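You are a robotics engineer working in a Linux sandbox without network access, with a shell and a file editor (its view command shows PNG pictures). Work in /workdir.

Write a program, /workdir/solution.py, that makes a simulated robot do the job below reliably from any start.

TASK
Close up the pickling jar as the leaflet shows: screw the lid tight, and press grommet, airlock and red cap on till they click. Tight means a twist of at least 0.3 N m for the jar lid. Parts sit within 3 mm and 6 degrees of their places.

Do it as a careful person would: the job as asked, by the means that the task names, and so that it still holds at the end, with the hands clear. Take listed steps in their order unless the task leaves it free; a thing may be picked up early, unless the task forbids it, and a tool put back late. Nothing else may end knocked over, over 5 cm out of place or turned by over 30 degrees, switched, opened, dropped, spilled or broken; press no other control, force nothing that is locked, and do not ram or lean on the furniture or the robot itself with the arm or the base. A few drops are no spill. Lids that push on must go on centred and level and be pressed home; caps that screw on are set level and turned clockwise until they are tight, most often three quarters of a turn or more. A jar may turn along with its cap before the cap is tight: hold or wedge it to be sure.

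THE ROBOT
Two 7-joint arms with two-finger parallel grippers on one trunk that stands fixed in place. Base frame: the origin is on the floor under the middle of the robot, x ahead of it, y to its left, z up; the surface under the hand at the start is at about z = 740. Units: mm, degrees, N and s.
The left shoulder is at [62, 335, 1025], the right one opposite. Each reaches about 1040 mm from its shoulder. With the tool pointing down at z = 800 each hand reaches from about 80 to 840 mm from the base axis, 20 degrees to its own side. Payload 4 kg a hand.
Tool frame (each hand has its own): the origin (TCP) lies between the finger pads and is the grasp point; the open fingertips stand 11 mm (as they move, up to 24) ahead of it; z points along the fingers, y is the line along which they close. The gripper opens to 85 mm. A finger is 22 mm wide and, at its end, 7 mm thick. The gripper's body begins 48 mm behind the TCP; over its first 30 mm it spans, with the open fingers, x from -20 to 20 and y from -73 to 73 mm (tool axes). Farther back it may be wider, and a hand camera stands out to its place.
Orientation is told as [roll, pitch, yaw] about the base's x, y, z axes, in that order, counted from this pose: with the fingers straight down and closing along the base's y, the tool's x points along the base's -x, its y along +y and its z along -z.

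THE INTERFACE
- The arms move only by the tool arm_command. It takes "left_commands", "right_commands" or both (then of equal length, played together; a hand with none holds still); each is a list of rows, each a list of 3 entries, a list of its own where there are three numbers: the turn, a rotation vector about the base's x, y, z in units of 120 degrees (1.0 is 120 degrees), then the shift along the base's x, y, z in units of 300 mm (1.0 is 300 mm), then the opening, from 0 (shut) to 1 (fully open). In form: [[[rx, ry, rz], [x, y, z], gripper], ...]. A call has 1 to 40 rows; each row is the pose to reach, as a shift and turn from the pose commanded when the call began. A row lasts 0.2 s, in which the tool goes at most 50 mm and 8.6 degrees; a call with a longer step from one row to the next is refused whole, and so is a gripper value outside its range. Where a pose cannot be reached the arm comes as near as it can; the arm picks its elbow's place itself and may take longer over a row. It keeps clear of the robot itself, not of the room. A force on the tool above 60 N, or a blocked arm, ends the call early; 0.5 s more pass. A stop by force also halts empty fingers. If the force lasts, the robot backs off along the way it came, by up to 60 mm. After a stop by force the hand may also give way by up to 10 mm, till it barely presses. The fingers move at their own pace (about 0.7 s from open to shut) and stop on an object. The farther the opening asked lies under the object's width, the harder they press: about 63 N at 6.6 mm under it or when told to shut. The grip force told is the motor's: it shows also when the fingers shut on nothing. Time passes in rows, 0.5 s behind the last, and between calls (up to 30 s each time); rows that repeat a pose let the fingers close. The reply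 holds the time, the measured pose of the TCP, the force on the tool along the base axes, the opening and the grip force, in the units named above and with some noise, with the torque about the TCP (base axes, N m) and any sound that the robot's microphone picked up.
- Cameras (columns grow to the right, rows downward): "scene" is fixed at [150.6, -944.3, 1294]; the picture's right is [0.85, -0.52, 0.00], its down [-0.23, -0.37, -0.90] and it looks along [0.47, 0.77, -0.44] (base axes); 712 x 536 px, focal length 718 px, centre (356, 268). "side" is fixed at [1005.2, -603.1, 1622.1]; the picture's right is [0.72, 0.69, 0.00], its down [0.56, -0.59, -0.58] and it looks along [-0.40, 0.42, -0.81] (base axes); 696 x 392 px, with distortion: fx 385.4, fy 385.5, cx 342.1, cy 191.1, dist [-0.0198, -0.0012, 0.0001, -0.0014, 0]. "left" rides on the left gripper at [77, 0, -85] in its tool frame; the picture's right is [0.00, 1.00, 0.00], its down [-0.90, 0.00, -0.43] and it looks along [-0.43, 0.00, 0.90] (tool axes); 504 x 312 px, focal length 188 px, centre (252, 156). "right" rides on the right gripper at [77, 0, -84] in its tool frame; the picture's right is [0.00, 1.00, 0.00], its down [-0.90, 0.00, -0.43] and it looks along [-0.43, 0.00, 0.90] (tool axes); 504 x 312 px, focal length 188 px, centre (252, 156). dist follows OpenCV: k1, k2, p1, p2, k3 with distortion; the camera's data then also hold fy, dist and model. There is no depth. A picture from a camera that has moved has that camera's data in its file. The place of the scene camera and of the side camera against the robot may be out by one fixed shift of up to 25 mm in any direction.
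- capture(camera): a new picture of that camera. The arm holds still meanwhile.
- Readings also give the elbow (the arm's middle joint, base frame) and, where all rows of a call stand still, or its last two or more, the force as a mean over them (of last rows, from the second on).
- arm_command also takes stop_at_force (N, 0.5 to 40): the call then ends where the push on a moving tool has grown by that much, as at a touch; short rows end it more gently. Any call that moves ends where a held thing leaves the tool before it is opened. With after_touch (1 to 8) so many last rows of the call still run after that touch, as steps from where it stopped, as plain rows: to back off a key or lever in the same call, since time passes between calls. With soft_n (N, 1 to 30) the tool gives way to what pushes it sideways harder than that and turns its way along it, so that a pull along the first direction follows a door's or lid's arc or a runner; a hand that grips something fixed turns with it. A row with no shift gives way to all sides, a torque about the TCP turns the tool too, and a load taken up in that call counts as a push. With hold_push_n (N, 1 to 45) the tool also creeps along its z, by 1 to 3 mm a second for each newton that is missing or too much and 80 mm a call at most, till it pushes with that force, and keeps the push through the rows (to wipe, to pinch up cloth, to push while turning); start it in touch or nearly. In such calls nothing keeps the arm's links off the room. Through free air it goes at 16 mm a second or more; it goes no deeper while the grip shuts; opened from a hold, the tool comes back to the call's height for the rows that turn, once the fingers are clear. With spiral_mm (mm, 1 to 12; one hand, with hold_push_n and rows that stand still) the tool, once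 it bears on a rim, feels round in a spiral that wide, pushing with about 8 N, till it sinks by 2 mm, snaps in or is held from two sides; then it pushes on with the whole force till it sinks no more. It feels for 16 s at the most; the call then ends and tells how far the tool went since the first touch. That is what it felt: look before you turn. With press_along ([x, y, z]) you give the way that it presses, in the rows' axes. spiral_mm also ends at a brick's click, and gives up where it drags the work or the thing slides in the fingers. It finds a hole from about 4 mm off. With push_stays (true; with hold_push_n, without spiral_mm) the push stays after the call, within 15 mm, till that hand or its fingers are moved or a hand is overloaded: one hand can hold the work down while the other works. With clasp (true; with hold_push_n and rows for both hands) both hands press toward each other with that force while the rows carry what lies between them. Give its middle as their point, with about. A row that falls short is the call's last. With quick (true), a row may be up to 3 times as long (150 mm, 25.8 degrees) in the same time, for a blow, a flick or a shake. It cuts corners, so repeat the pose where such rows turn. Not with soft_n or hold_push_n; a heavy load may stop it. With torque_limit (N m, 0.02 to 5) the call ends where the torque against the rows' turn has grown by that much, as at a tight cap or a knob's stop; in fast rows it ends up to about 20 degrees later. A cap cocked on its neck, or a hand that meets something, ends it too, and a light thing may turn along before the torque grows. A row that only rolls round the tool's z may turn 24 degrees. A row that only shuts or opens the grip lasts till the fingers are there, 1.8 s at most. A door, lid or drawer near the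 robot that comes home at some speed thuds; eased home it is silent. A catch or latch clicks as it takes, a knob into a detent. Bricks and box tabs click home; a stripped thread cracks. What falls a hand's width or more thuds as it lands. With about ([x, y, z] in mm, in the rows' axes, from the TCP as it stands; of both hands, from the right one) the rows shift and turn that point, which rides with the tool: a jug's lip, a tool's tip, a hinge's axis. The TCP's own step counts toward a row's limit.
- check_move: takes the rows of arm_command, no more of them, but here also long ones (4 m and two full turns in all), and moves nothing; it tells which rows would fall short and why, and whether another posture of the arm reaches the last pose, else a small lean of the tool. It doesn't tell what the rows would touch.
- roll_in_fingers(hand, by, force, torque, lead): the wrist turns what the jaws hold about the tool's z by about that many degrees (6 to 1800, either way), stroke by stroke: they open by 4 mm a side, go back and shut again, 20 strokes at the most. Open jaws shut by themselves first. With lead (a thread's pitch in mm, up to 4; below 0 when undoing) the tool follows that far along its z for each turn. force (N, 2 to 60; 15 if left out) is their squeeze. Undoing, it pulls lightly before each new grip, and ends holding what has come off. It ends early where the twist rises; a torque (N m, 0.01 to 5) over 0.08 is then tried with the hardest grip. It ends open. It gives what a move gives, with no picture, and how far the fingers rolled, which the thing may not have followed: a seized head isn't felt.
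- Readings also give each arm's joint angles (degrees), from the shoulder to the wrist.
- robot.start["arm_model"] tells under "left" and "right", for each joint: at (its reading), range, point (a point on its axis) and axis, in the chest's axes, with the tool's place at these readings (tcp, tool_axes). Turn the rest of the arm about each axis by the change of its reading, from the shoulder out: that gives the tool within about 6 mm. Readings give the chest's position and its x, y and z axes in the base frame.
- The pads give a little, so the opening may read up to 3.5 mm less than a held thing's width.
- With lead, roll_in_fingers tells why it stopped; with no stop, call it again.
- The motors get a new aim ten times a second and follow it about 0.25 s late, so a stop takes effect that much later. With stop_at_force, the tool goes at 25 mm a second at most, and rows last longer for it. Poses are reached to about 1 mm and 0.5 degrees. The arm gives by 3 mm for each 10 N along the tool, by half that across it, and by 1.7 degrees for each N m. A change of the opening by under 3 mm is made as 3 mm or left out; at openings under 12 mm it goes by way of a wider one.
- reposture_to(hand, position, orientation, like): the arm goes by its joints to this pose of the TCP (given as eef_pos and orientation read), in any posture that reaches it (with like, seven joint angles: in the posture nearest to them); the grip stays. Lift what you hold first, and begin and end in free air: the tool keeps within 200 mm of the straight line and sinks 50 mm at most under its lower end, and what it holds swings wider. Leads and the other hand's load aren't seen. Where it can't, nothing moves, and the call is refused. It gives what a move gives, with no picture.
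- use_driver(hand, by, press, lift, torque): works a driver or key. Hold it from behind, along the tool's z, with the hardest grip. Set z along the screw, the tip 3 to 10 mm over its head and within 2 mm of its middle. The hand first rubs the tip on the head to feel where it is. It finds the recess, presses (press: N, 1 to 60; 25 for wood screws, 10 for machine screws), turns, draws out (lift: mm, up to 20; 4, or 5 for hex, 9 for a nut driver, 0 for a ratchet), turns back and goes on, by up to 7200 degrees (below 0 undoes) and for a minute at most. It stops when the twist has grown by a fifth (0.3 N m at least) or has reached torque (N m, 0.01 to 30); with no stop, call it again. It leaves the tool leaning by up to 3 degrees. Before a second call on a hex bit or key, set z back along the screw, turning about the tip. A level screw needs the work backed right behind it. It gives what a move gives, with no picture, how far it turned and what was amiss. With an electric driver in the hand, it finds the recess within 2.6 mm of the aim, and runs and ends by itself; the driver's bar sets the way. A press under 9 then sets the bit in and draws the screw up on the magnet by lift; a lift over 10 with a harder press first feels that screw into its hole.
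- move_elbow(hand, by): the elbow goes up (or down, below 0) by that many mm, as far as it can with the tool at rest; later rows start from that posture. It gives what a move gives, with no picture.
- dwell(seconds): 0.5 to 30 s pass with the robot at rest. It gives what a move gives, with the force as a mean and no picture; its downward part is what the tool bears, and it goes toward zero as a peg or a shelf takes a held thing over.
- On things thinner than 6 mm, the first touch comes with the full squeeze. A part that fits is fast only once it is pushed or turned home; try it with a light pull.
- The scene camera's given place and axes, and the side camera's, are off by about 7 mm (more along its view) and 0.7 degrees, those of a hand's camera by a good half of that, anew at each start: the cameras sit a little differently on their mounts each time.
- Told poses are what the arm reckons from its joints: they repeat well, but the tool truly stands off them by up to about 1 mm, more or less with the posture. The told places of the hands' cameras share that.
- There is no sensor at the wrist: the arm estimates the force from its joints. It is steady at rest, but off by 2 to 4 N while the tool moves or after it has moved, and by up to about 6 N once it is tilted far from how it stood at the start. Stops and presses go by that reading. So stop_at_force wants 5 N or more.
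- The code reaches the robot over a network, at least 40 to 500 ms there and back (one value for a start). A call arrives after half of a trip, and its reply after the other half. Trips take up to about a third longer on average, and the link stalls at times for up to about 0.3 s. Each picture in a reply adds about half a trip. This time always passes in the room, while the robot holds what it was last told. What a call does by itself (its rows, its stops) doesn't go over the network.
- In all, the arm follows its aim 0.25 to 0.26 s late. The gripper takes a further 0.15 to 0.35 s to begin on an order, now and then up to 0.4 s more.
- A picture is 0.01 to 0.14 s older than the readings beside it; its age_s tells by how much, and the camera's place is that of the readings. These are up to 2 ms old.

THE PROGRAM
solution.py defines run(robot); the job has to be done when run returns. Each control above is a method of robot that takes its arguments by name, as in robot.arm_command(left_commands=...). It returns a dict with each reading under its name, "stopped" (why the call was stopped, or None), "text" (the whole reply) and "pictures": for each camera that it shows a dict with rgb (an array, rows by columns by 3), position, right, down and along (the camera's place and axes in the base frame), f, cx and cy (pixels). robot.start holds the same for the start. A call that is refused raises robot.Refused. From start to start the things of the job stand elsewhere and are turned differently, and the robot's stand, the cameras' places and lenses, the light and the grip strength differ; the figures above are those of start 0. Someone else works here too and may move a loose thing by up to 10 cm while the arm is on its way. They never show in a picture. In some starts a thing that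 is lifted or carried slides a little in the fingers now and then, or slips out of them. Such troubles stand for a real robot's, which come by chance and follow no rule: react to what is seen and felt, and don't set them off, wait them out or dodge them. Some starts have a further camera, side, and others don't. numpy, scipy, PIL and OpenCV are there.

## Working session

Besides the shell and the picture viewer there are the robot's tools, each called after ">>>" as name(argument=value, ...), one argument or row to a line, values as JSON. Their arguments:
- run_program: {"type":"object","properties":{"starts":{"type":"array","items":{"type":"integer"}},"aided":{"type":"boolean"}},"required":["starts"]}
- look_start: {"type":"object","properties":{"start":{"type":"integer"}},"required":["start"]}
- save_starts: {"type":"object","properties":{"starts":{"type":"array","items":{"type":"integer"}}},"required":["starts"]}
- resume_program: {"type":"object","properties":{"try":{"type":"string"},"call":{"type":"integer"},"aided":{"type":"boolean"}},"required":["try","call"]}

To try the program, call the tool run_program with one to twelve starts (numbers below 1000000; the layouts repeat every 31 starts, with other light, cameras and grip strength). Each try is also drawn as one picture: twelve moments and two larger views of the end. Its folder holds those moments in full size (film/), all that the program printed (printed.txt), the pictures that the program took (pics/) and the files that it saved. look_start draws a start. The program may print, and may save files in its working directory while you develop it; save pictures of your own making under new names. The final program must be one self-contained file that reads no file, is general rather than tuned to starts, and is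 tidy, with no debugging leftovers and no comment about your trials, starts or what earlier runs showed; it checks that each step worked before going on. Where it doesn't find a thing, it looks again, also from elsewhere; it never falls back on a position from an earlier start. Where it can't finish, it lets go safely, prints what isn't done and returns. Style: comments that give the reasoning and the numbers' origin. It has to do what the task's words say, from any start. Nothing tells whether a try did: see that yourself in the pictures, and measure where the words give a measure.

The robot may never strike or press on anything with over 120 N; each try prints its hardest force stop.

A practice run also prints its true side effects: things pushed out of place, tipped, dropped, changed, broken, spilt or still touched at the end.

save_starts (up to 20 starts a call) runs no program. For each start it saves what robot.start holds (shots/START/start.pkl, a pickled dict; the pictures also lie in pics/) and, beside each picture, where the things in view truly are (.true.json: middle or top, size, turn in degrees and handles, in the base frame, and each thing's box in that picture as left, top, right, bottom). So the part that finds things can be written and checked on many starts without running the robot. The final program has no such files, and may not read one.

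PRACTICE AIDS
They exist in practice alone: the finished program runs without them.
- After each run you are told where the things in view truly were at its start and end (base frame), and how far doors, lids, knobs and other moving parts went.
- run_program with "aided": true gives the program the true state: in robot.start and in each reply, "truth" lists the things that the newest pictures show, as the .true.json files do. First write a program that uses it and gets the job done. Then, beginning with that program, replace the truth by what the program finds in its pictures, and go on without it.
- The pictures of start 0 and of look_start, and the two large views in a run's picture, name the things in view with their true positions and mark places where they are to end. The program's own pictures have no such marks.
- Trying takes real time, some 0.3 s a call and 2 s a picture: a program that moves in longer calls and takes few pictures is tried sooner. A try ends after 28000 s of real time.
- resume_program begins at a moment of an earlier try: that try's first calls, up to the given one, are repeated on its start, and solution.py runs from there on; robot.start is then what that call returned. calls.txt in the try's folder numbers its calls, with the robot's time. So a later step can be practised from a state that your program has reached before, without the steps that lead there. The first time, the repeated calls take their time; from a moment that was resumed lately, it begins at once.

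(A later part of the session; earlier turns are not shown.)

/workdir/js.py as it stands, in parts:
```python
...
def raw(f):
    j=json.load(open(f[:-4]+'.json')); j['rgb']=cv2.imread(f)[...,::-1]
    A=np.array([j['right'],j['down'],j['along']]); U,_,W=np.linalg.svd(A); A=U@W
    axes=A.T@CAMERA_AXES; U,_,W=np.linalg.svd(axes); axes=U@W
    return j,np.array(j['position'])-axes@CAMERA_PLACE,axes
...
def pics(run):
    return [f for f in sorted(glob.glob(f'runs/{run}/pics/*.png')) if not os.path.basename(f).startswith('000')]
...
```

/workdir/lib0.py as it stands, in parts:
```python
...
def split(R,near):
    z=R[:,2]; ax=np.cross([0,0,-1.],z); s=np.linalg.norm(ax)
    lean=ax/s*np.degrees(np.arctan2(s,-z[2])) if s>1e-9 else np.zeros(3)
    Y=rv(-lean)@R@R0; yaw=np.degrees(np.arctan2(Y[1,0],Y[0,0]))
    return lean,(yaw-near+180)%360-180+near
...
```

>>> run_program(
  starts=[313874,551001,378124,790460,918596,250190,325540,683453,563871,463948,449120,483624],
)

```text
start 313874: the program ran to its end; ended at 555 s after 304 calls; force stops 0; side effects: none; picture: runs/031_start313874/film.png
truly, at the start (base frame, mm): glass weight middle [587.0, -196.0, 751.0], turned -20.0 degrees; jar gasket middle [665.0, 107.0, 753.0], turned 165.0 degrees; float cup middle [536.0, -339.0, 750.0], turned -98.0 degrees; jar lid middle [573.0, -109.0, 757.0], turned -166.0 degrees; grommet middle [547.0, -317.0, 750.0], turned 48.0 degrees; airlock middle [753.0, -243.0, 757.0], turned -93.0 degrees; airlock cap middle [612.0, -413.0, 754.0], turned 142.0 degrees; pickling jar middle [700.0, -150.0, 797.0], turned -90.0 degrees; lid board middle [676.0, 56.0, 744.0], turned -90.0 degrees; spout middle [576.0, -675.0, 801.0], turned -90.0 degrees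; airlock board middle [636.0, -401.0, 757.0], turned -97.0 degrees
truly, at the end (base frame, mm): glass weight middle [700.0, -150.0, 843.0], turned -11.0 degrees; jar gasket middle [700.0, -150.0, 854.0], turned 172.0 degrees; float cup middle [701.0, -149.0, 914.0], turned 118.0 degrees; jar lid middle [700.0, -150.0, 860.0], turned -179.0 degrees; grommet middle [700.0, -150.0, 877.0], turned -117.0 degrees; airlock middle [700.0, -150.0, 901.0], turned -120.0 degrees; airlock cap middle [700.0, -150.0, 938.0], turned -175.0 degrees; airlock board middle [637.0, -401.0, 757.0], turned -98.0 degrees; spout middle [576.0, -675.0, 801.0], turned -90.0 degrees; carbon cartridge middle [685.0, -645.0, 785.0], turned -90.0 degrees; inlet elbow middle [589.0, -735.0, 766.0], turned -90.0 degrees; fittings board middle [595.0, -760.0, 751.0], turned -90.0 degrees
grommet: the float cup had to be moved first
The jar is closed up.

start 551001: the program ran to its end; ended at 626 s after 327 calls; force stops 0; side effects: none; picture: runs/031_start551001/film.png
truly, at the start (base frame, mm): glass weight middle [552.0, 148.0, 759.0], turned -46.0 degrees; jar gasket middle [627.0, 271.0, 751.0], turned -120.0 degrees; float cup middle [767.0, -198.0, 756.0], turned -173.0 degrees; jar lid middle [719.0, 18.0, 761.0], turned 28.0 degrees; grommet middle [746.0, -479.0, 748.0], turned -1.0 degrees; airlock middle [558.0, -358.0, 757.0], turned -40.0 degrees; airlock cap middle [543.0, -206.0, 746.0], turned 170.0 degrees; lid board middle [629.0, 151.0, 744.0], turned -91.0 degrees; airlock board middle [670.0, -330.0, 757.0], turned -90.0 degrees; pickling jar middle [700.0, -100.0, 797.0], turned -90.0 degrees; spout middle [576.0, -625.0, 801.0], turned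 -90.0 degrees
truly, at the end (base frame, mm): glass weight middle [698.0, -100.0, 843.0], turned -74.0 degrees; jar gasket middle [699.0, -101.0, 854.0], turned -121.0 degrees; float cup middle [700.0, -101.0, 914.0], turned 176.0 degrees; jar lid middle [700.0, -100.0, 860.0], turned 26.0 degrees; grommet middle [700.0, -100.0, 877.0], turned 30.0 degrees; airlock middle [700.0, -100.0, 901.0], turned -151.0 degrees; airlock cap middle [700.0, -100.0, 938.0], turned 174.0 degrees; spout middle [576.0, -625.0, 801.0], turned -90.0 degrees; airlock board middle [670.0, -330.0, 757.0], turned -90.0 degrees; inlet elbow middle [589.0, -685.0, 766.0], turned -90.0 degrees; carbon cartridge middle [685.0, -595.0, 785.0], turned -90.0 degrees; fittings board middle [595.0, -710.0, 751.0], turned -90.0 degrees; drain stopper middle [595.0, -740.0, 762.0], turned -90.0 degrees; mineral cartridge middle [695.0, -665.0, 785.0], turned -90.0 degrees; lid board middle [629.0, 151.0, 744.0], turned -91.0 degrees
gasket: the gasket slipped out of the fingers
The jar is closed up.

start 378124: the program ran to its end; ended at 708 s after 354 calls; force stops 0; side effects: none; picture: runs/031_start378124/film.png
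truly, at the start (base frame, mm): glass weight middle [540.0, 162.0, 751.0], turned -52.0 degrees; jar gasket middle [674.0, 163.0, 753.0], turned -50.0 degrees; float cup middle [675.0, -280.0, 764.0], turned -100.0 degrees; jar lid middle [565.0, -148.0, 757.0], turned 107.0 degrees; grommet middle [526.0, -230.0, 748.0], turned 109.0 degrees; airlock middle [607.0, -328.0, 765.0], turned -5.0 degrees; airlock cap middle [661.0, -420.0, 754.0], turned -103.0 degrees; pickling jar middle [700.0, -150.0, 797.0], turned -90.0 degrees; lid board middle [691.0, 129.0, 744.0], turned -102.0 degrees; airlock board middle [679.0, -339.0, 757.0], turned -81.0 degrees
truly, at the end (base frame, mm): glass weight middle [698.0, -150.0, 843.0], turned -73.0 degrees; jar gasket middle [700.0, -150.0, 854.0], turned -55.0 degrees; float cup middle [700.0, -151.0, 914.0], turned -79.0 degrees; jar lid middle [700.0, -150.0, 860.0], turned 109.0 degrees; grommet middle [700.0, -150.0, 877.0], turned 123.0 degrees; airlock middle [700.0, -150.0, 901.0], turned 111.0 degrees; airlock cap middle [700.0, -150.0, 938.0], turned -60.0 degrees; spout middle [576.0, -675.0, 801.0], turned -90.0 degrees; airlock board middle [679.0, -339.0, 757.0], turned -81.0 degrees; carbon cartridge middle [685.0, -645.0, 785.0], turned -90.0 degrees; inlet elbow middle [589.0, -735.0, 766.0], turned -90.0 degrees; fittings board middle [595.0, -760.0, 751.0], turned -90.0 degrees
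The jar is closed up.

start 790460: the program ran to its end; ended at 537 s after 281 calls; force stops 0; side effects: none; picture: runs/031_start790460/film.png
truly, at the start (base frame, mm): glass weight middle [590.0, -131.0, 751.0], turned -141.0 degrees; jar gasket middle [657.0, 276.0, 749.0], turned 150.0 degrees; float cup middle [535.0, -300.0, 756.0], turned 106.0 degrees; jar lid middle [759.0, 38.0, 762.0], turned -171.0 degrees; grommet middle [535.0, -398.0, 748.0], turned 107.0 degrees; airlock middle [640.0, -287.0, 765.0], turned -123.0 degrees; airlock cap middle [767.0, -184.0, 746.0], turned -63.0 degrees; lid board middle [676.0, 146.0, 744.0], turned -90.0 degrees; pickling jar middle [700.0, -100.0, 797.0], turned -90.0 degrees; airlock board middle [673.0, -336.0, 757.0], turned -92.0 degrees; spout middle [576.0, -625.0, 801.0], turned -90.0 degrees
truly, at the end (base frame, mm): glass weight middle [700.0, -101.0, 843.0], turned -161.0 degrees; jar gasket middle [699.0, -101.0, 854.0], turned 104.0 degrees; float cup middle [701.0, -100.0, 914.0], turned 129.0 degrees; jar lid middle [700.0, -100.0, 860.0], turned -163.0 degrees; grommet middle [700.0, -100.0, 877.0], turned 150.0 degrees; airlock middle [700.0, -100.0, 901.0], turned -152.0 degrees; airlock cap middle [700.0, -100.0, 938.0], turned -116.0 degrees; spout middle [576.0, -625.0, 801.0], turned -90.0 degrees; airlock board middle [673.0, -336.0, 757.0], turned -92.0 degrees; inlet elbow middle [589.0, -685.0, 766.0], turned -90.0 degrees; carbon cartridge middle [685.0, -595.0, 785.0], turned -90.0 degrees; fittings board middle [595.0, -710.0, 751.0], turned -90.0 degrees; drain stopper middle [595.0, -740.0, 762.0], turned -90.0 degrees; mineral cartridge middle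 [695.0, -665.0, 785.0], turned -90.0 degrees
The jar is closed up.

start 918596: the program ran to its end; ended at 863 s after 391 calls; force stops 0; side effects: none; picture: runs/031_start918596/film.png
truly, at the start (base frame, mm): glass weight middle [565.0, 187.0, 757.0], turned -145.0 degrees; jar gasket middle [567.0, -94.0, 745.0], turned 51.0 degrees; float cup middle [717.0, -246.0, 750.0], turned -10.0 degrees; jar lid middle [733.0, 242.0, 765.0], turned -129.0 degrees; grommet middle [543.0, -348.0, 748.0], turned -2.0 degrees; airlock middle [721.0, -464.0, 765.0], turned 50.0 degrees; airlock cap middle [611.0, -297.0, 752.0], turned 178.0 degrees; pickling jar middle [700.0, -100.0, 797.0], turned -90.0 degrees; lid board middle [673.0, 161.0, 744.0], turned -92.0 degrees; airlock board middle [696.0, -367.0, 757.0], turned -101.0 degrees; spout middle [576.0, -625.0, 801.0], turned -90.0 degrees
truly, at the end (base frame, mm): glass weight middle [700.0, -99.0, 843.0], turned 176.0 degrees; jar gasket middle [700.0, -101.0, 854.0], turned 58.0 degrees; float cup middle [701.0, -100.0, 914.0], turned -28.0 degrees; jar lid middle [700.0, -100.0, 860.0], turned -154.0 degrees; grommet middle [700.0, -100.0, 877.0], turned 51.0 degrees; airlock middle [700.0, -100.0, 901.0], turned -152.0 degrees; airlock cap middle [700.0, -100.0, 938.0], turned -155.0 degrees; spout middle [576.0, -625.0, 801.0], turned -90.0 degrees; inlet elbow middle [589.0, -685.0, 766.0], turned -90.0 degrees; carbon cartridge middle [685.0, -595.0, 785.0], turned -90.0 degrees; airlock board middle [700.0, -360.0, 757.0], turned -99.0 degrees; fittings board middle [595.0, -710.0, 751.0], turned -90.0 degrees; drain stopper middle [595.0, -740.0, 762.0], turned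 -90.0 degrees; mineral cartridge middle [695.0, -665.0, 785.0], turned -90.0 degrees
grommet: the fingers closed to 19 mm without it
grommet: it does not show twice in the same place
grommet: it does not show twice in the same place
grommet: it does not show twice in the same place
grommet: it does not show twice in the same place
grommet: it does not show twice in the same place
The jar is closed up.

start 250190: the program ran to its end; ended at 682 s after 322 calls; force stops 0; side effects: none; picture: runs/031_start250190/film.png
truly, at the start (base frame, mm): glass weight middle [739.0, 209.0, 759.0], turned 178.0 degrees; jar gasket middle [575.0, 42.0, 750.0], turned 60.0 degrees; float cup middle [739.0, -437.0, 750.0], turned -117.0 degrees; jar lid middle [729.0, 30.0, 762.0], turned -102.0 degrees; grommet middle [570.0, -92.0, 748.0], turned 47.0 degrees; airlock middle [508.0, -242.0, 756.0], turned 98.0 degrees; airlock cap middle [712.0, -246.0, 754.0], turned 79.0 degrees; airlock board middle [635.0, -320.0, 757.0], turned -94.0 degrees; spout middle [576.0, -625.0, 801.0], turned -90.0 degrees; pickling jar middle [700.0, -100.0, 797.0], turned -90.0 degrees
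truly, at the end (base frame, mm): glass weight middle [699.0, -101.0, 843.0], turned 156.0 degrees; jar gasket middle [700.0, -101.0, 854.0], turned 36.0 degrees; float cup middle [700.0, -100.0, 914.0], turned -153.0 degrees; jar lid middle [700.0, -100.0, 860.0], turned -119.0 degrees; grommet middle [700.0, -100.0, 877.0], turned 46.0 degrees; airlock middle [700.0, -100.0, 901.0], turned -170.0 degrees; airlock cap middle [700.0, -100.0, 938.0], turned 91.0 degrees; spout middle [576.0, -625.0, 801.0], turned -90.0 degrees; airlock board middle [636.0, -319.0, 757.0], turned -95.0 degrees; inlet elbow middle [589.0, -685.0, 766.0], turned -90.0 degrees; carbon cartridge middle [685.0, -595.0, 785.0], turned -90.0 degrees; fittings board middle [595.0, -710.0, 751.0], turned -90.0 degrees; drain stopper middle [595.0, -740.0, 762.0], turned -90.0 degrees; mineral cartridge middle [695.0, -665.0, 785.0], turned -90.0 degrees
The jar is closed up.

start 325540: the program ran to its end; ended at 693 s after 311 calls; force stops 0; side effects: none; picture: runs/031_start325540/film.png
truly, at the start (base frame, mm): glass weight middle [762.0, 186.0, 759.0], turned 147.0 degrees; jar gasket middle [642.0, 180.0, 753.0], turned -104.0 degrees; float cup middle [594.0, -106.0, 756.0], turned -144.0 degrees; jar lid middle [568.0, -24.0, 761.0], turned 164.0 degrees; grommet middle [607.0, -152.0, 748.0], turned 143.0 degrees; airlock middle [511.0, -532.0, 757.0], turned 2.0 degrees; airlock cap middle [561.0, -220.0, 746.0], turned 152.0 degrees; lid board middle [674.0, 97.0, 744.0], turned -86.0 degrees; pickling jar middle [700.0, -150.0, 797.0], turned -90.0 degrees; airlock board middle [669.0, -430.0, 757.0], turned -100.0 degrees
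truly, at the end (base frame, mm): glass weight middle [700.0, -150.0, 843.0], turned 125.0 degrees; jar gasket middle [700.0, -150.0, 854.0], turned -121.0 degrees; float cup middle [699.0, -150.0, 914.0], turned -144.0 degrees; jar lid middle [700.0, -150.0, 860.0], turned 154.0 degrees; grommet middle [700.0, -150.0, 877.0], turned 129.0 degrees; airlock middle [700.0, -150.0, 901.0], turned 26.0 degrees; airlock cap middle [700.0, -150.0, 938.0], turned 173.0 degrees; spout middle [576.0, -675.0, 801.0], turned -90.0 degrees; airlock board middle [669.0, -430.0, 757.0], turned -100.0 degrees; carbon cartridge middle [685.0, -645.0, 785.0], turned -90.0 degrees; inlet elbow middle [589.0, -735.0, 766.0], turned -90.0 degrees; fittings board middle [595.0, -760.0, 751.0], turned -90.0 degrees
glass weight: the glass weight slipped out of the fingers
The jar is closed up.

start 683453: the program ran to its end; ended at 704 s after 317 calls; force stops 0; side effects: none; picture: runs/031_start683453/film.png
truly, at the start (base frame, mm): glass weight middle [741.0, 70.0, 759.0], turned -6.0 degrees; jar gasket middle [574.0, 70.0, 750.0], turned -105.0 degrees; float cup middle [524.0, -269.0, 756.0], turned -130.0 degrees; jar lid middle [746.0, 228.0, 765.0], turned 56.0 degrees; grommet middle [582.0, -87.0, 748.0], turned 21.0 degrees; airlock middle [776.0, -416.0, 757.0], turned -22.0 degrees; airlock cap middle [579.0, -478.0, 750.0], turned 56.0 degrees; pickling jar middle [700.0, -100.0, 797.0], turned -90.0 degrees; lid board middle [688.0, 148.0, 744.0], turned -90.0 degrees; airlock board middle [660.0, -372.0, 757.0], turned -83.0 degrees; spout middle [576.0, -625.0, 801.0], turned -90.0 degrees
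truly, at the end (base frame, mm): glass weight middle [699.0, -100.0, 843.0], turned -12.0 degrees; jar gasket middle [700.0, -100.0, 854.0], turned -129.0 degrees; float cup middle [700.0, -101.0, 914.0], turned -120.0 degrees; jar lid middle [700.0, -100.0, 860.0], turned 25.0 degrees; grommet middle [700.0, -100.0, 877.0], turned 27.0 degrees; airlock middle [700.0, -100.0, 901.0], turned -109.0 degrees; airlock cap middle [700.0, -100.0, 938.0], turned 144.0 degrees; spout middle [576.0, -625.0, 801.0], turned -90.0 degrees; airlock board middle [658.0, -371.0, 757.0], turned -83.0 degrees; inlet elbow middle [589.0, -685.0, 766.0], turned -90.0 degrees; carbon cartridge middle [685.0, -595.0, 785.0], turned -90.0 degrees; fittings board middle [595.0, -710.0, 751.0], turned -90.0 degrees; drain stopper middle [595.0, -740.0, 762.0], turned -90.0 degrees; mineral cartridge middle [695.0, -665.0, 785.0], turned -90.0 degrees
glass weight: the fingers closed to 0 mm without it
The jar is closed up.

start 563871: the program ran to its end; ended at 545 s after 278 calls; force stops 0; side effects: none; picture: runs/031_start563871/film.png
truly, at the start (base frame, mm): glass weight middle [555.0, 140.0, 755.0], turned 32.0 degrees; jar gasket middle [580.0, -91.0, 745.0], turned 89.0 degrees; float cup middle [549.0, -252.0, 756.0], turned 51.0 degrees; jar lid middle [758.0, 46.0, 765.0], turned 105.0 degrees; grommet middle [552.0, -442.0, 748.0], turned -29.0 degrees; airlock middle [639.0, -293.0, 759.0], turned 166.0 degrees; airlock cap middle [716.0, -318.0, 752.0], turned -169.0 degrees; spout middle [576.0, -675.0, 801.0], turned -90.0 degrees; airlock board middle [714.0, -424.0, 757.0], turned -93.0 degrees; carbon cartridge middle [685.0, -645.0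, 785.0], turned -90.0 degrees; inlet elbow middle [589.0, -735.0, 766.0], turned -90.0 degrees; pickling jar middle [700.0, -150.0, 797.0], turned -90.0 degrees; mineral cartridge middle [695.0, -715.0, 785.0], turned -90.0 degrees
truly, at the end (base frame, mm): glass weight middle [699.0, -151.0, 843.0], turned 2.0 degrees; jar gasket middle [700.0, -150.0, 854.0], turned 80.0 degrees; float cup middle [699.0, -150.0, 914.0], turned 60.0 degrees; jar lid middle [700.0, -150.0, 860.0], turned 89.0 degrees; grommet middle [700.0, -150.0, 877.0], turned 15.0 degrees; airlock middle [700.0, -150.0, 901.0], turned -141.0 degrees; airlock cap middle [700.0, -150.0, 938.0], turned -169.0 degrees; spout middle [576.0, -675.0, 801.0], turned -90.0 degrees; airlock board middle [714.0, -424.0, 757.0], turned -93.0 degrees; carbon cartridge middle [685.0, -645.0, 785.0], turned -90.0 degrees; inlet elbow middle [589.0, -735.0, 766.0], turned -90.0 degrees; fittings board middle [595.0, -760.0, 751.0], turned -90.0 degrees
The jar is closed up.

start 463948: the program ran to its end; ended at 533 s after 295 calls; force stops 0; side effects: none; picture: runs/031_start463948/film.png
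truly, at the start (base frame, mm): glass weight middle [710.0, 225.0, 759.0], turned -75.0 degrees; jar gasket middle [686.0, 137.0, 753.0], turned -156.0 degrees; float cup middle [793.0, -379.0, 756.0], turned 58.0 degrees; jar lid middle [536.0, 89.0, 765.0], turned -14.0 degrees; grommet middle [551.0, -227.0, 748.0], turned -97.0 degrees; airlock middle [699.0, -317.0, 765.0], turned -120.0 degrees; airlock cap middle [577.0, -138.0, 746.0], turned 67.0 degrees; lid board middle [645.0, 132.0, 744.0], turned -100.0 degrees; airlock board middle [670.0, -330.0, 757.0], turned -90.0 degrees; spout middle [576.0, -625.0, 801.0], turned -90.0 degrees; pickling jar middle [700.0, -100.0, 797.0], turned -90.0 degrees
truly, at the end (base frame, mm): glass weight middle [700.0, -100.0, 843.0], turned -98.0 degrees; jar gasket middle [700.0, -100.0, 854.0], turned 179.0 degrees; float cup middle [701.0, -101.0, 914.0], turned 145.0 degrees; jar lid middle [700.0, -100.0, 860.0], turned -41.0 degrees; grommet middle [700.0, -100.0, 877.0], turned -81.0 degrees; airlock middle [700.0, -100.0, 901.0], turned -152.0 degrees; airlock cap middle [700.0, -100.0, 938.0], turned 50.0 degrees; spout middle [576.0, -625.0, 801.0], turned -90.0 degrees; airlock board middle [670.0, -330.0, 757.0], turned -90.0 degrees; inlet elbow middle [589.0, -685.0, 766.0], turned -90.0 degrees; carbon cartridge middle [685.0, -595.0, 785.0], turned -90.0 degrees; fittings board middle [595.0, -710.0, 751.0], turned -90.0 degrees; drain stopper middle [595.0, -740.0, 762.0], turned -90.0 degrees; mineral cartridge middle [695.0, -665.0, 785.0], turned -90.0 degrees
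float cup: it moved while the hand was on its way
The jar is closed up.

start 449120: the program ran to its end; ended at 584 s after 238 calls; force stops 0; side effects: pk grommet on the floor; picture: runs/031_start449120/film.png
truly, at the start (base frame, mm): glass weight middle [626.0, 193.0, 751.0], turned 14.0 degrees; jar gasket middle [795.0, -100.0, 745.0], turned -123.0 degrees; float cup middle [601.0, -184.0, 756.0], turned -147.0 degrees; jar lid middle [592.0, -33.0, 764.0], turned -76.0 degrees; grommet middle [639.0, -548.0, 748.0], turned 138.0 degrees; airlock middle [547.0, -301.0, 757.0], turned -168.0 degrees; airlock cap middle [746.0, -576.0, 746.0], turned 39.0 degrees; airlock board middle [684.0, -414.0, 757.0], turned -94.0 degrees; spout middle [576.0, -725.0, 801.0], turned -90.0 degrees; lid board middle [681.0, 45.0, 744.0], turned -77.0 degrees; carbon cartridge middle [685.0, -695.0, 785.0], turned -90.0 degrees; pickling jar middle [700.0, -200.0, 797.0], turned -90.0 degrees
truly, at the end (base frame, mm): glass weight middle [699.0, -200.0, 843.0], turned -7.0 degrees; jar gasket middle [700.0, -200.0, 854.0], turned -116.0 degrees; float cup middle [601.0, -184.0, 756.0], turned -147.0 degrees; jar lid middle [700.0, -200.0, 860.0], turned -91.0 degrees; grommet middle [1160.0, -1069.0, 10.0], turned 162.0 degrees; airlock middle [547.0, -301.0, 757.0], turned -168.0 degrees; airlock cap middle [746.0, -576.0, 746.0], turned 39.0 degrees; airlock board middle [684.0, -414.0, 757.0], turned -94.0 degrees; spout middle [576.0, -725.0, 801.0], turned -90.0 degrees; pickling jar middle [700.0, -200.0, 797.0], turned -94.0 degrees; carbon cartridge middle [685.0, -695.0, 785.0], turned -90.0 degrees
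grommet: the grommet slipped out of the fingers
grommet: it is nowhere to be seen
grommet: it is nowhere to be seen
Not done: grommet, airlock, float cup, red cap

start 483624: the program ran to its end; ended at 605 s after 360 calls; force stops 0; side effects: none; picture: runs/031_start483624/film.png
truly, at the start (base frame, mm): glass weight middle [691.0, 235.0, 759.0], turned 170.0 degrees; jar gasket middle [585.0, 48.0, 753.0], turned 121.0 degrees; float cup middle [587.0, -225.0, 756.0], turned 53.0 degrees; jar lid middle [746.0, 58.0, 765.0], turned 130.0 degrees; grommet middle [735.0, -363.0, 756.0], turned 97.0 degrees; airlock middle [724.0, -272.0, 764.0], turned -177.0 degrees; airlock cap middle [577.0, -43.0, 746.0], turned 24.0 degrees; lid board middle [657.0, 133.0, 744.0], turned -84.0 degrees; pickling jar middle [700.0, -100.0, 797.0], turned -90.0 degrees
truly, at the end (base frame, mm): glass weight middle [699.0, -100.0, 843.0], turned 141.0 degrees; jar gasket middle [701.0, -100.0, 854.0], turned 114.0 degrees; float cup middle [701.0, -99.0, 914.0], turned 60.0 degrees; jar lid middle [700.0, -100.0, 860.0], turned 123.0 degrees; grommet middle [700.0, -100.0, 877.0], turned 128.0 degrees; airlock middle [700.0, -100.0, 901.0], turned -132.0 degrees; airlock cap middle [700.0, -100.0, 938.0], turned 22.0 degrees; spout middle [576.0, -625.0, 801.0], turned -90.0 degrees; inlet elbow middle [589.0, -685.0, 766.0], turned -90.0 degrees; airlock board middle [686.0, -369.0, 757.0], turned -91.0 degrees; carbon cartridge middle [685.0, -595.0, 785.0], turned -90.0 degrees; fittings board middle [595.0, -710.0, 751.0], turned -90.0 degrees; drain stopper middle [595.0, -740.0, 762.0], turned -90.0 degrees; mineral cartridge middle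 [695.0, -665.0, 785.0], turned -90.0 degrees
float cup: it moved while the hand was on its way
The jar is closed up.
```

```bash
cd /workdir
cat > a2.py <<'E'
from js import *
import sys
run=sys.argv[1]; a,b=map(int,sys.argv[2:4]); ims=[]
for f in pics(run):
    n=int(os.path.basename(f)[:3])
    if a<=n<=b:
        j,p,ax=raw(f); im=cv2.imread(f); cv2.putText(im,f"{n} {f.split('_')[-1][0]} tcp {p.round().astype(int).tolist()}",(3,18),0,.6,(0,255,255),2); ims.append(im)
C=int(sys.argv[4])
while len(ims)%C: ims.append(ims[0]*0)
cv2.imwrite('v/a.png',np.vstack([np.hstack(ims[i:i+C]) for i in range(0,len(ims),C)]))
E
ls runs/031_start449120/pics | grep png | tr '\n' ' '; echo; sed -n 130,185p runs/031_start449120/calls.txt | awk '{printf "%s:%s%s ", $1,$2,($4=="capture"?"C":($4=="arm_command"?"":$4))}'; echo; ls runs/031_start918596/pics | grep png | tr '\n' ' '
```

```text
000_left.png 000_right.png 000_scene.png 000_side.png 006_left.png 009_right.png 016_right.png 018_right.png 022_left.png 025_left.png 029_right.png 031_right.png 035_right.png 043_right.png 044_left.png 053_right.png 054_left.png 059_left.png 062_left.png 065_left.png 073_left.png 074_right.png 076_left.png 077_right.png 084_left.png 085_right.png 091_right.png 093_right.png 096_right.png 104_right.png 105_left.png 107_right.png 108_left.png 116_right.png 117_left.png 119_right.png 120_left.png 160_right.png 161_left.png 165_right.png 167_right.png 170_right.png 177_right.png 178_left.png 192_left.png 193_right.png 202_right.png 203_left.png 207_right.png 209_right.png 213_left.png 215_left.png 219_right.png 221_right.png 224_left.png 226_left.png 230_right.png 232_right.png 235_left.png 237_left.png 242_right.png 243_left.png 247_right.png 249_right.png 253_left.png 255_left.png 258_right.png 260_right.png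 264_left.png 266_left.png 270_right.png 272_right.png 276_left.png 278_left.png 
130:275.8 131:277.0 132:277.2C 133:277.4C 134:283.7 135:287.1 136:287.2C 137:290.6 138:290.7C 139:291.9check_move 140:295.4 141:295.5C 142:296.7 143:299.0 144:300.3 145:307.4 146:312.5 147:312.6C 148:312.9C 149:313.5check_move 150:320.6 151:321.7 152:323.9 153:325.4 154:326.4 155:328.1 156:334.6 157:339.2reposture_to 158:344.7 159:351.0 160:351.1C 161:351.4C 162:352.8 163:354.5 164:359.6 165:368.8reposture_to 166:374.5 167:381.0 168:381.2C 169:381.4C 170:387.1 171:390.9 172:393.9 173:394.1C 174:397.1 175:397.2C 176:400.0 177:404.3 178:404.4C 179:407.4 180:407.5C 181:410.9 182:425.7 183:425.9C 184:428.9 185:429.0C 
000_left.png 000_right.png 000_scene.png 000_side.png 006_left.png 009_right.png 015_right.png 017_right.png 021_left.png 024_left.png 028_right.png 030_right.png 033_right.png 037_right.png 045_right.png 046_left.png 055_right.png 056_left.png 060_right.png 063_right.png 066_right.png 074_right.png 075_left.png 077_right.png 078_left.png 086_right.png 087_left.png 093_left.png 095_left.png 098_left.png 106_left.png 107_right.png 109_left.png 110_right.png 117_left.png 118_right.png 126_right.png 127_left.png 171_right.png 172_left.png 176_right.png 178_right.png 181_right.png 189_right.png 191_right.png 194_right.png 196_right.png 198_right.png 200_right.png 202_right.png 205_right.png 207_right.png 209_right.png 211_right.png 213_right.png 216_right.png 218_right.png 220_right.png 222_right.png 224_right.png 227_right.png 229_right.png 231_right.png 233_right.png 235_right.png 238_right.png 240_right.png 242_right.png 244_right.png 246_right.png 248_right.png 251_right.png 253_right.png 255_right.png 257_right.png 259_right.png 261_right.png 264_right.png 266_right.png 269_right.png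 275_right.png 276_left.png 279_right.png 280_left.png 282_right.png 283_left.png 290_right.png 291_left.png 310_right.png 313_right.png 316_right.png 322_right.png 323_left.png 325_right.png 326_left.png 333_right.png 334_left.png 351_right.png 353_right.png 356_right.png 362_right.png 363_left.png 365_right.png 366_left.png 377_right.png 378_left.png 380_right.png 389_right.png 397_right.png 400_right.png 402_right.png 406_right.png 412_right.png 413_left.png 415_right.png 416_left.png 422_right.png 423_left.png 
```

View /workdir/runs/031_start449120/film.png

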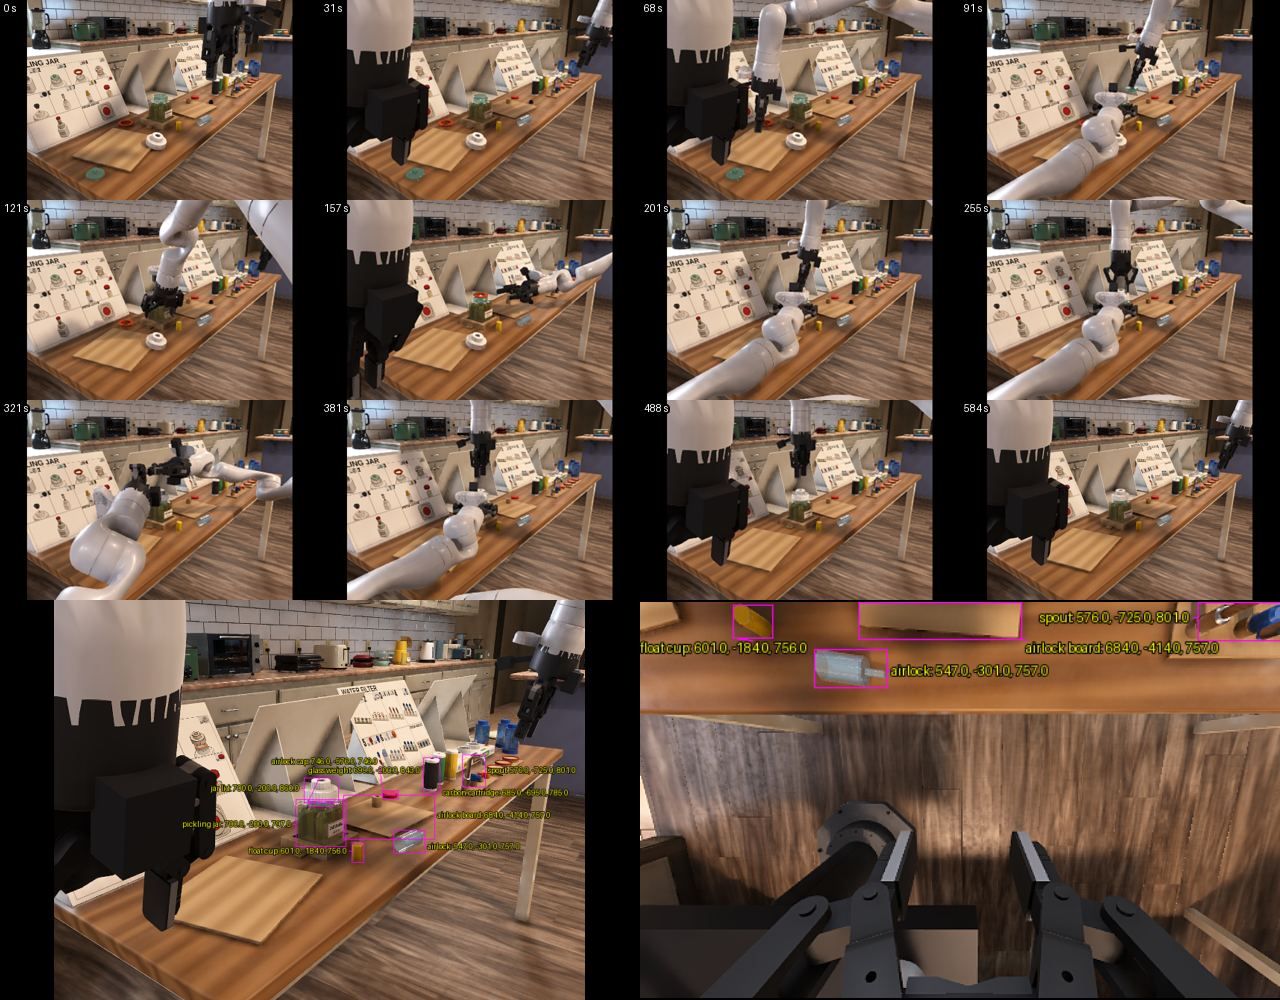

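```bash
cd /workdir && cmp solution.py final_v9.py && echo same && wc -l solution.py && ls runs | tail -30
```

```text
same
1726 solution.py
027_start71606
027_start827385
027_start921830
027_start923881
028_start71606
029_start554437
030_start156748
030_start203116
030_start458392
030_start469673
030_start476531
030_start502594
030_start594308
030_start599809
030_start719113
030_start746638
030_start880101
030_start901085
031_start250190
031_start313874
031_start325540
031_start378124
031_start449120
031_start463948
031_start483624
031_start551001
031_start563871
031_start683453
031_start790460
031_start918596
```

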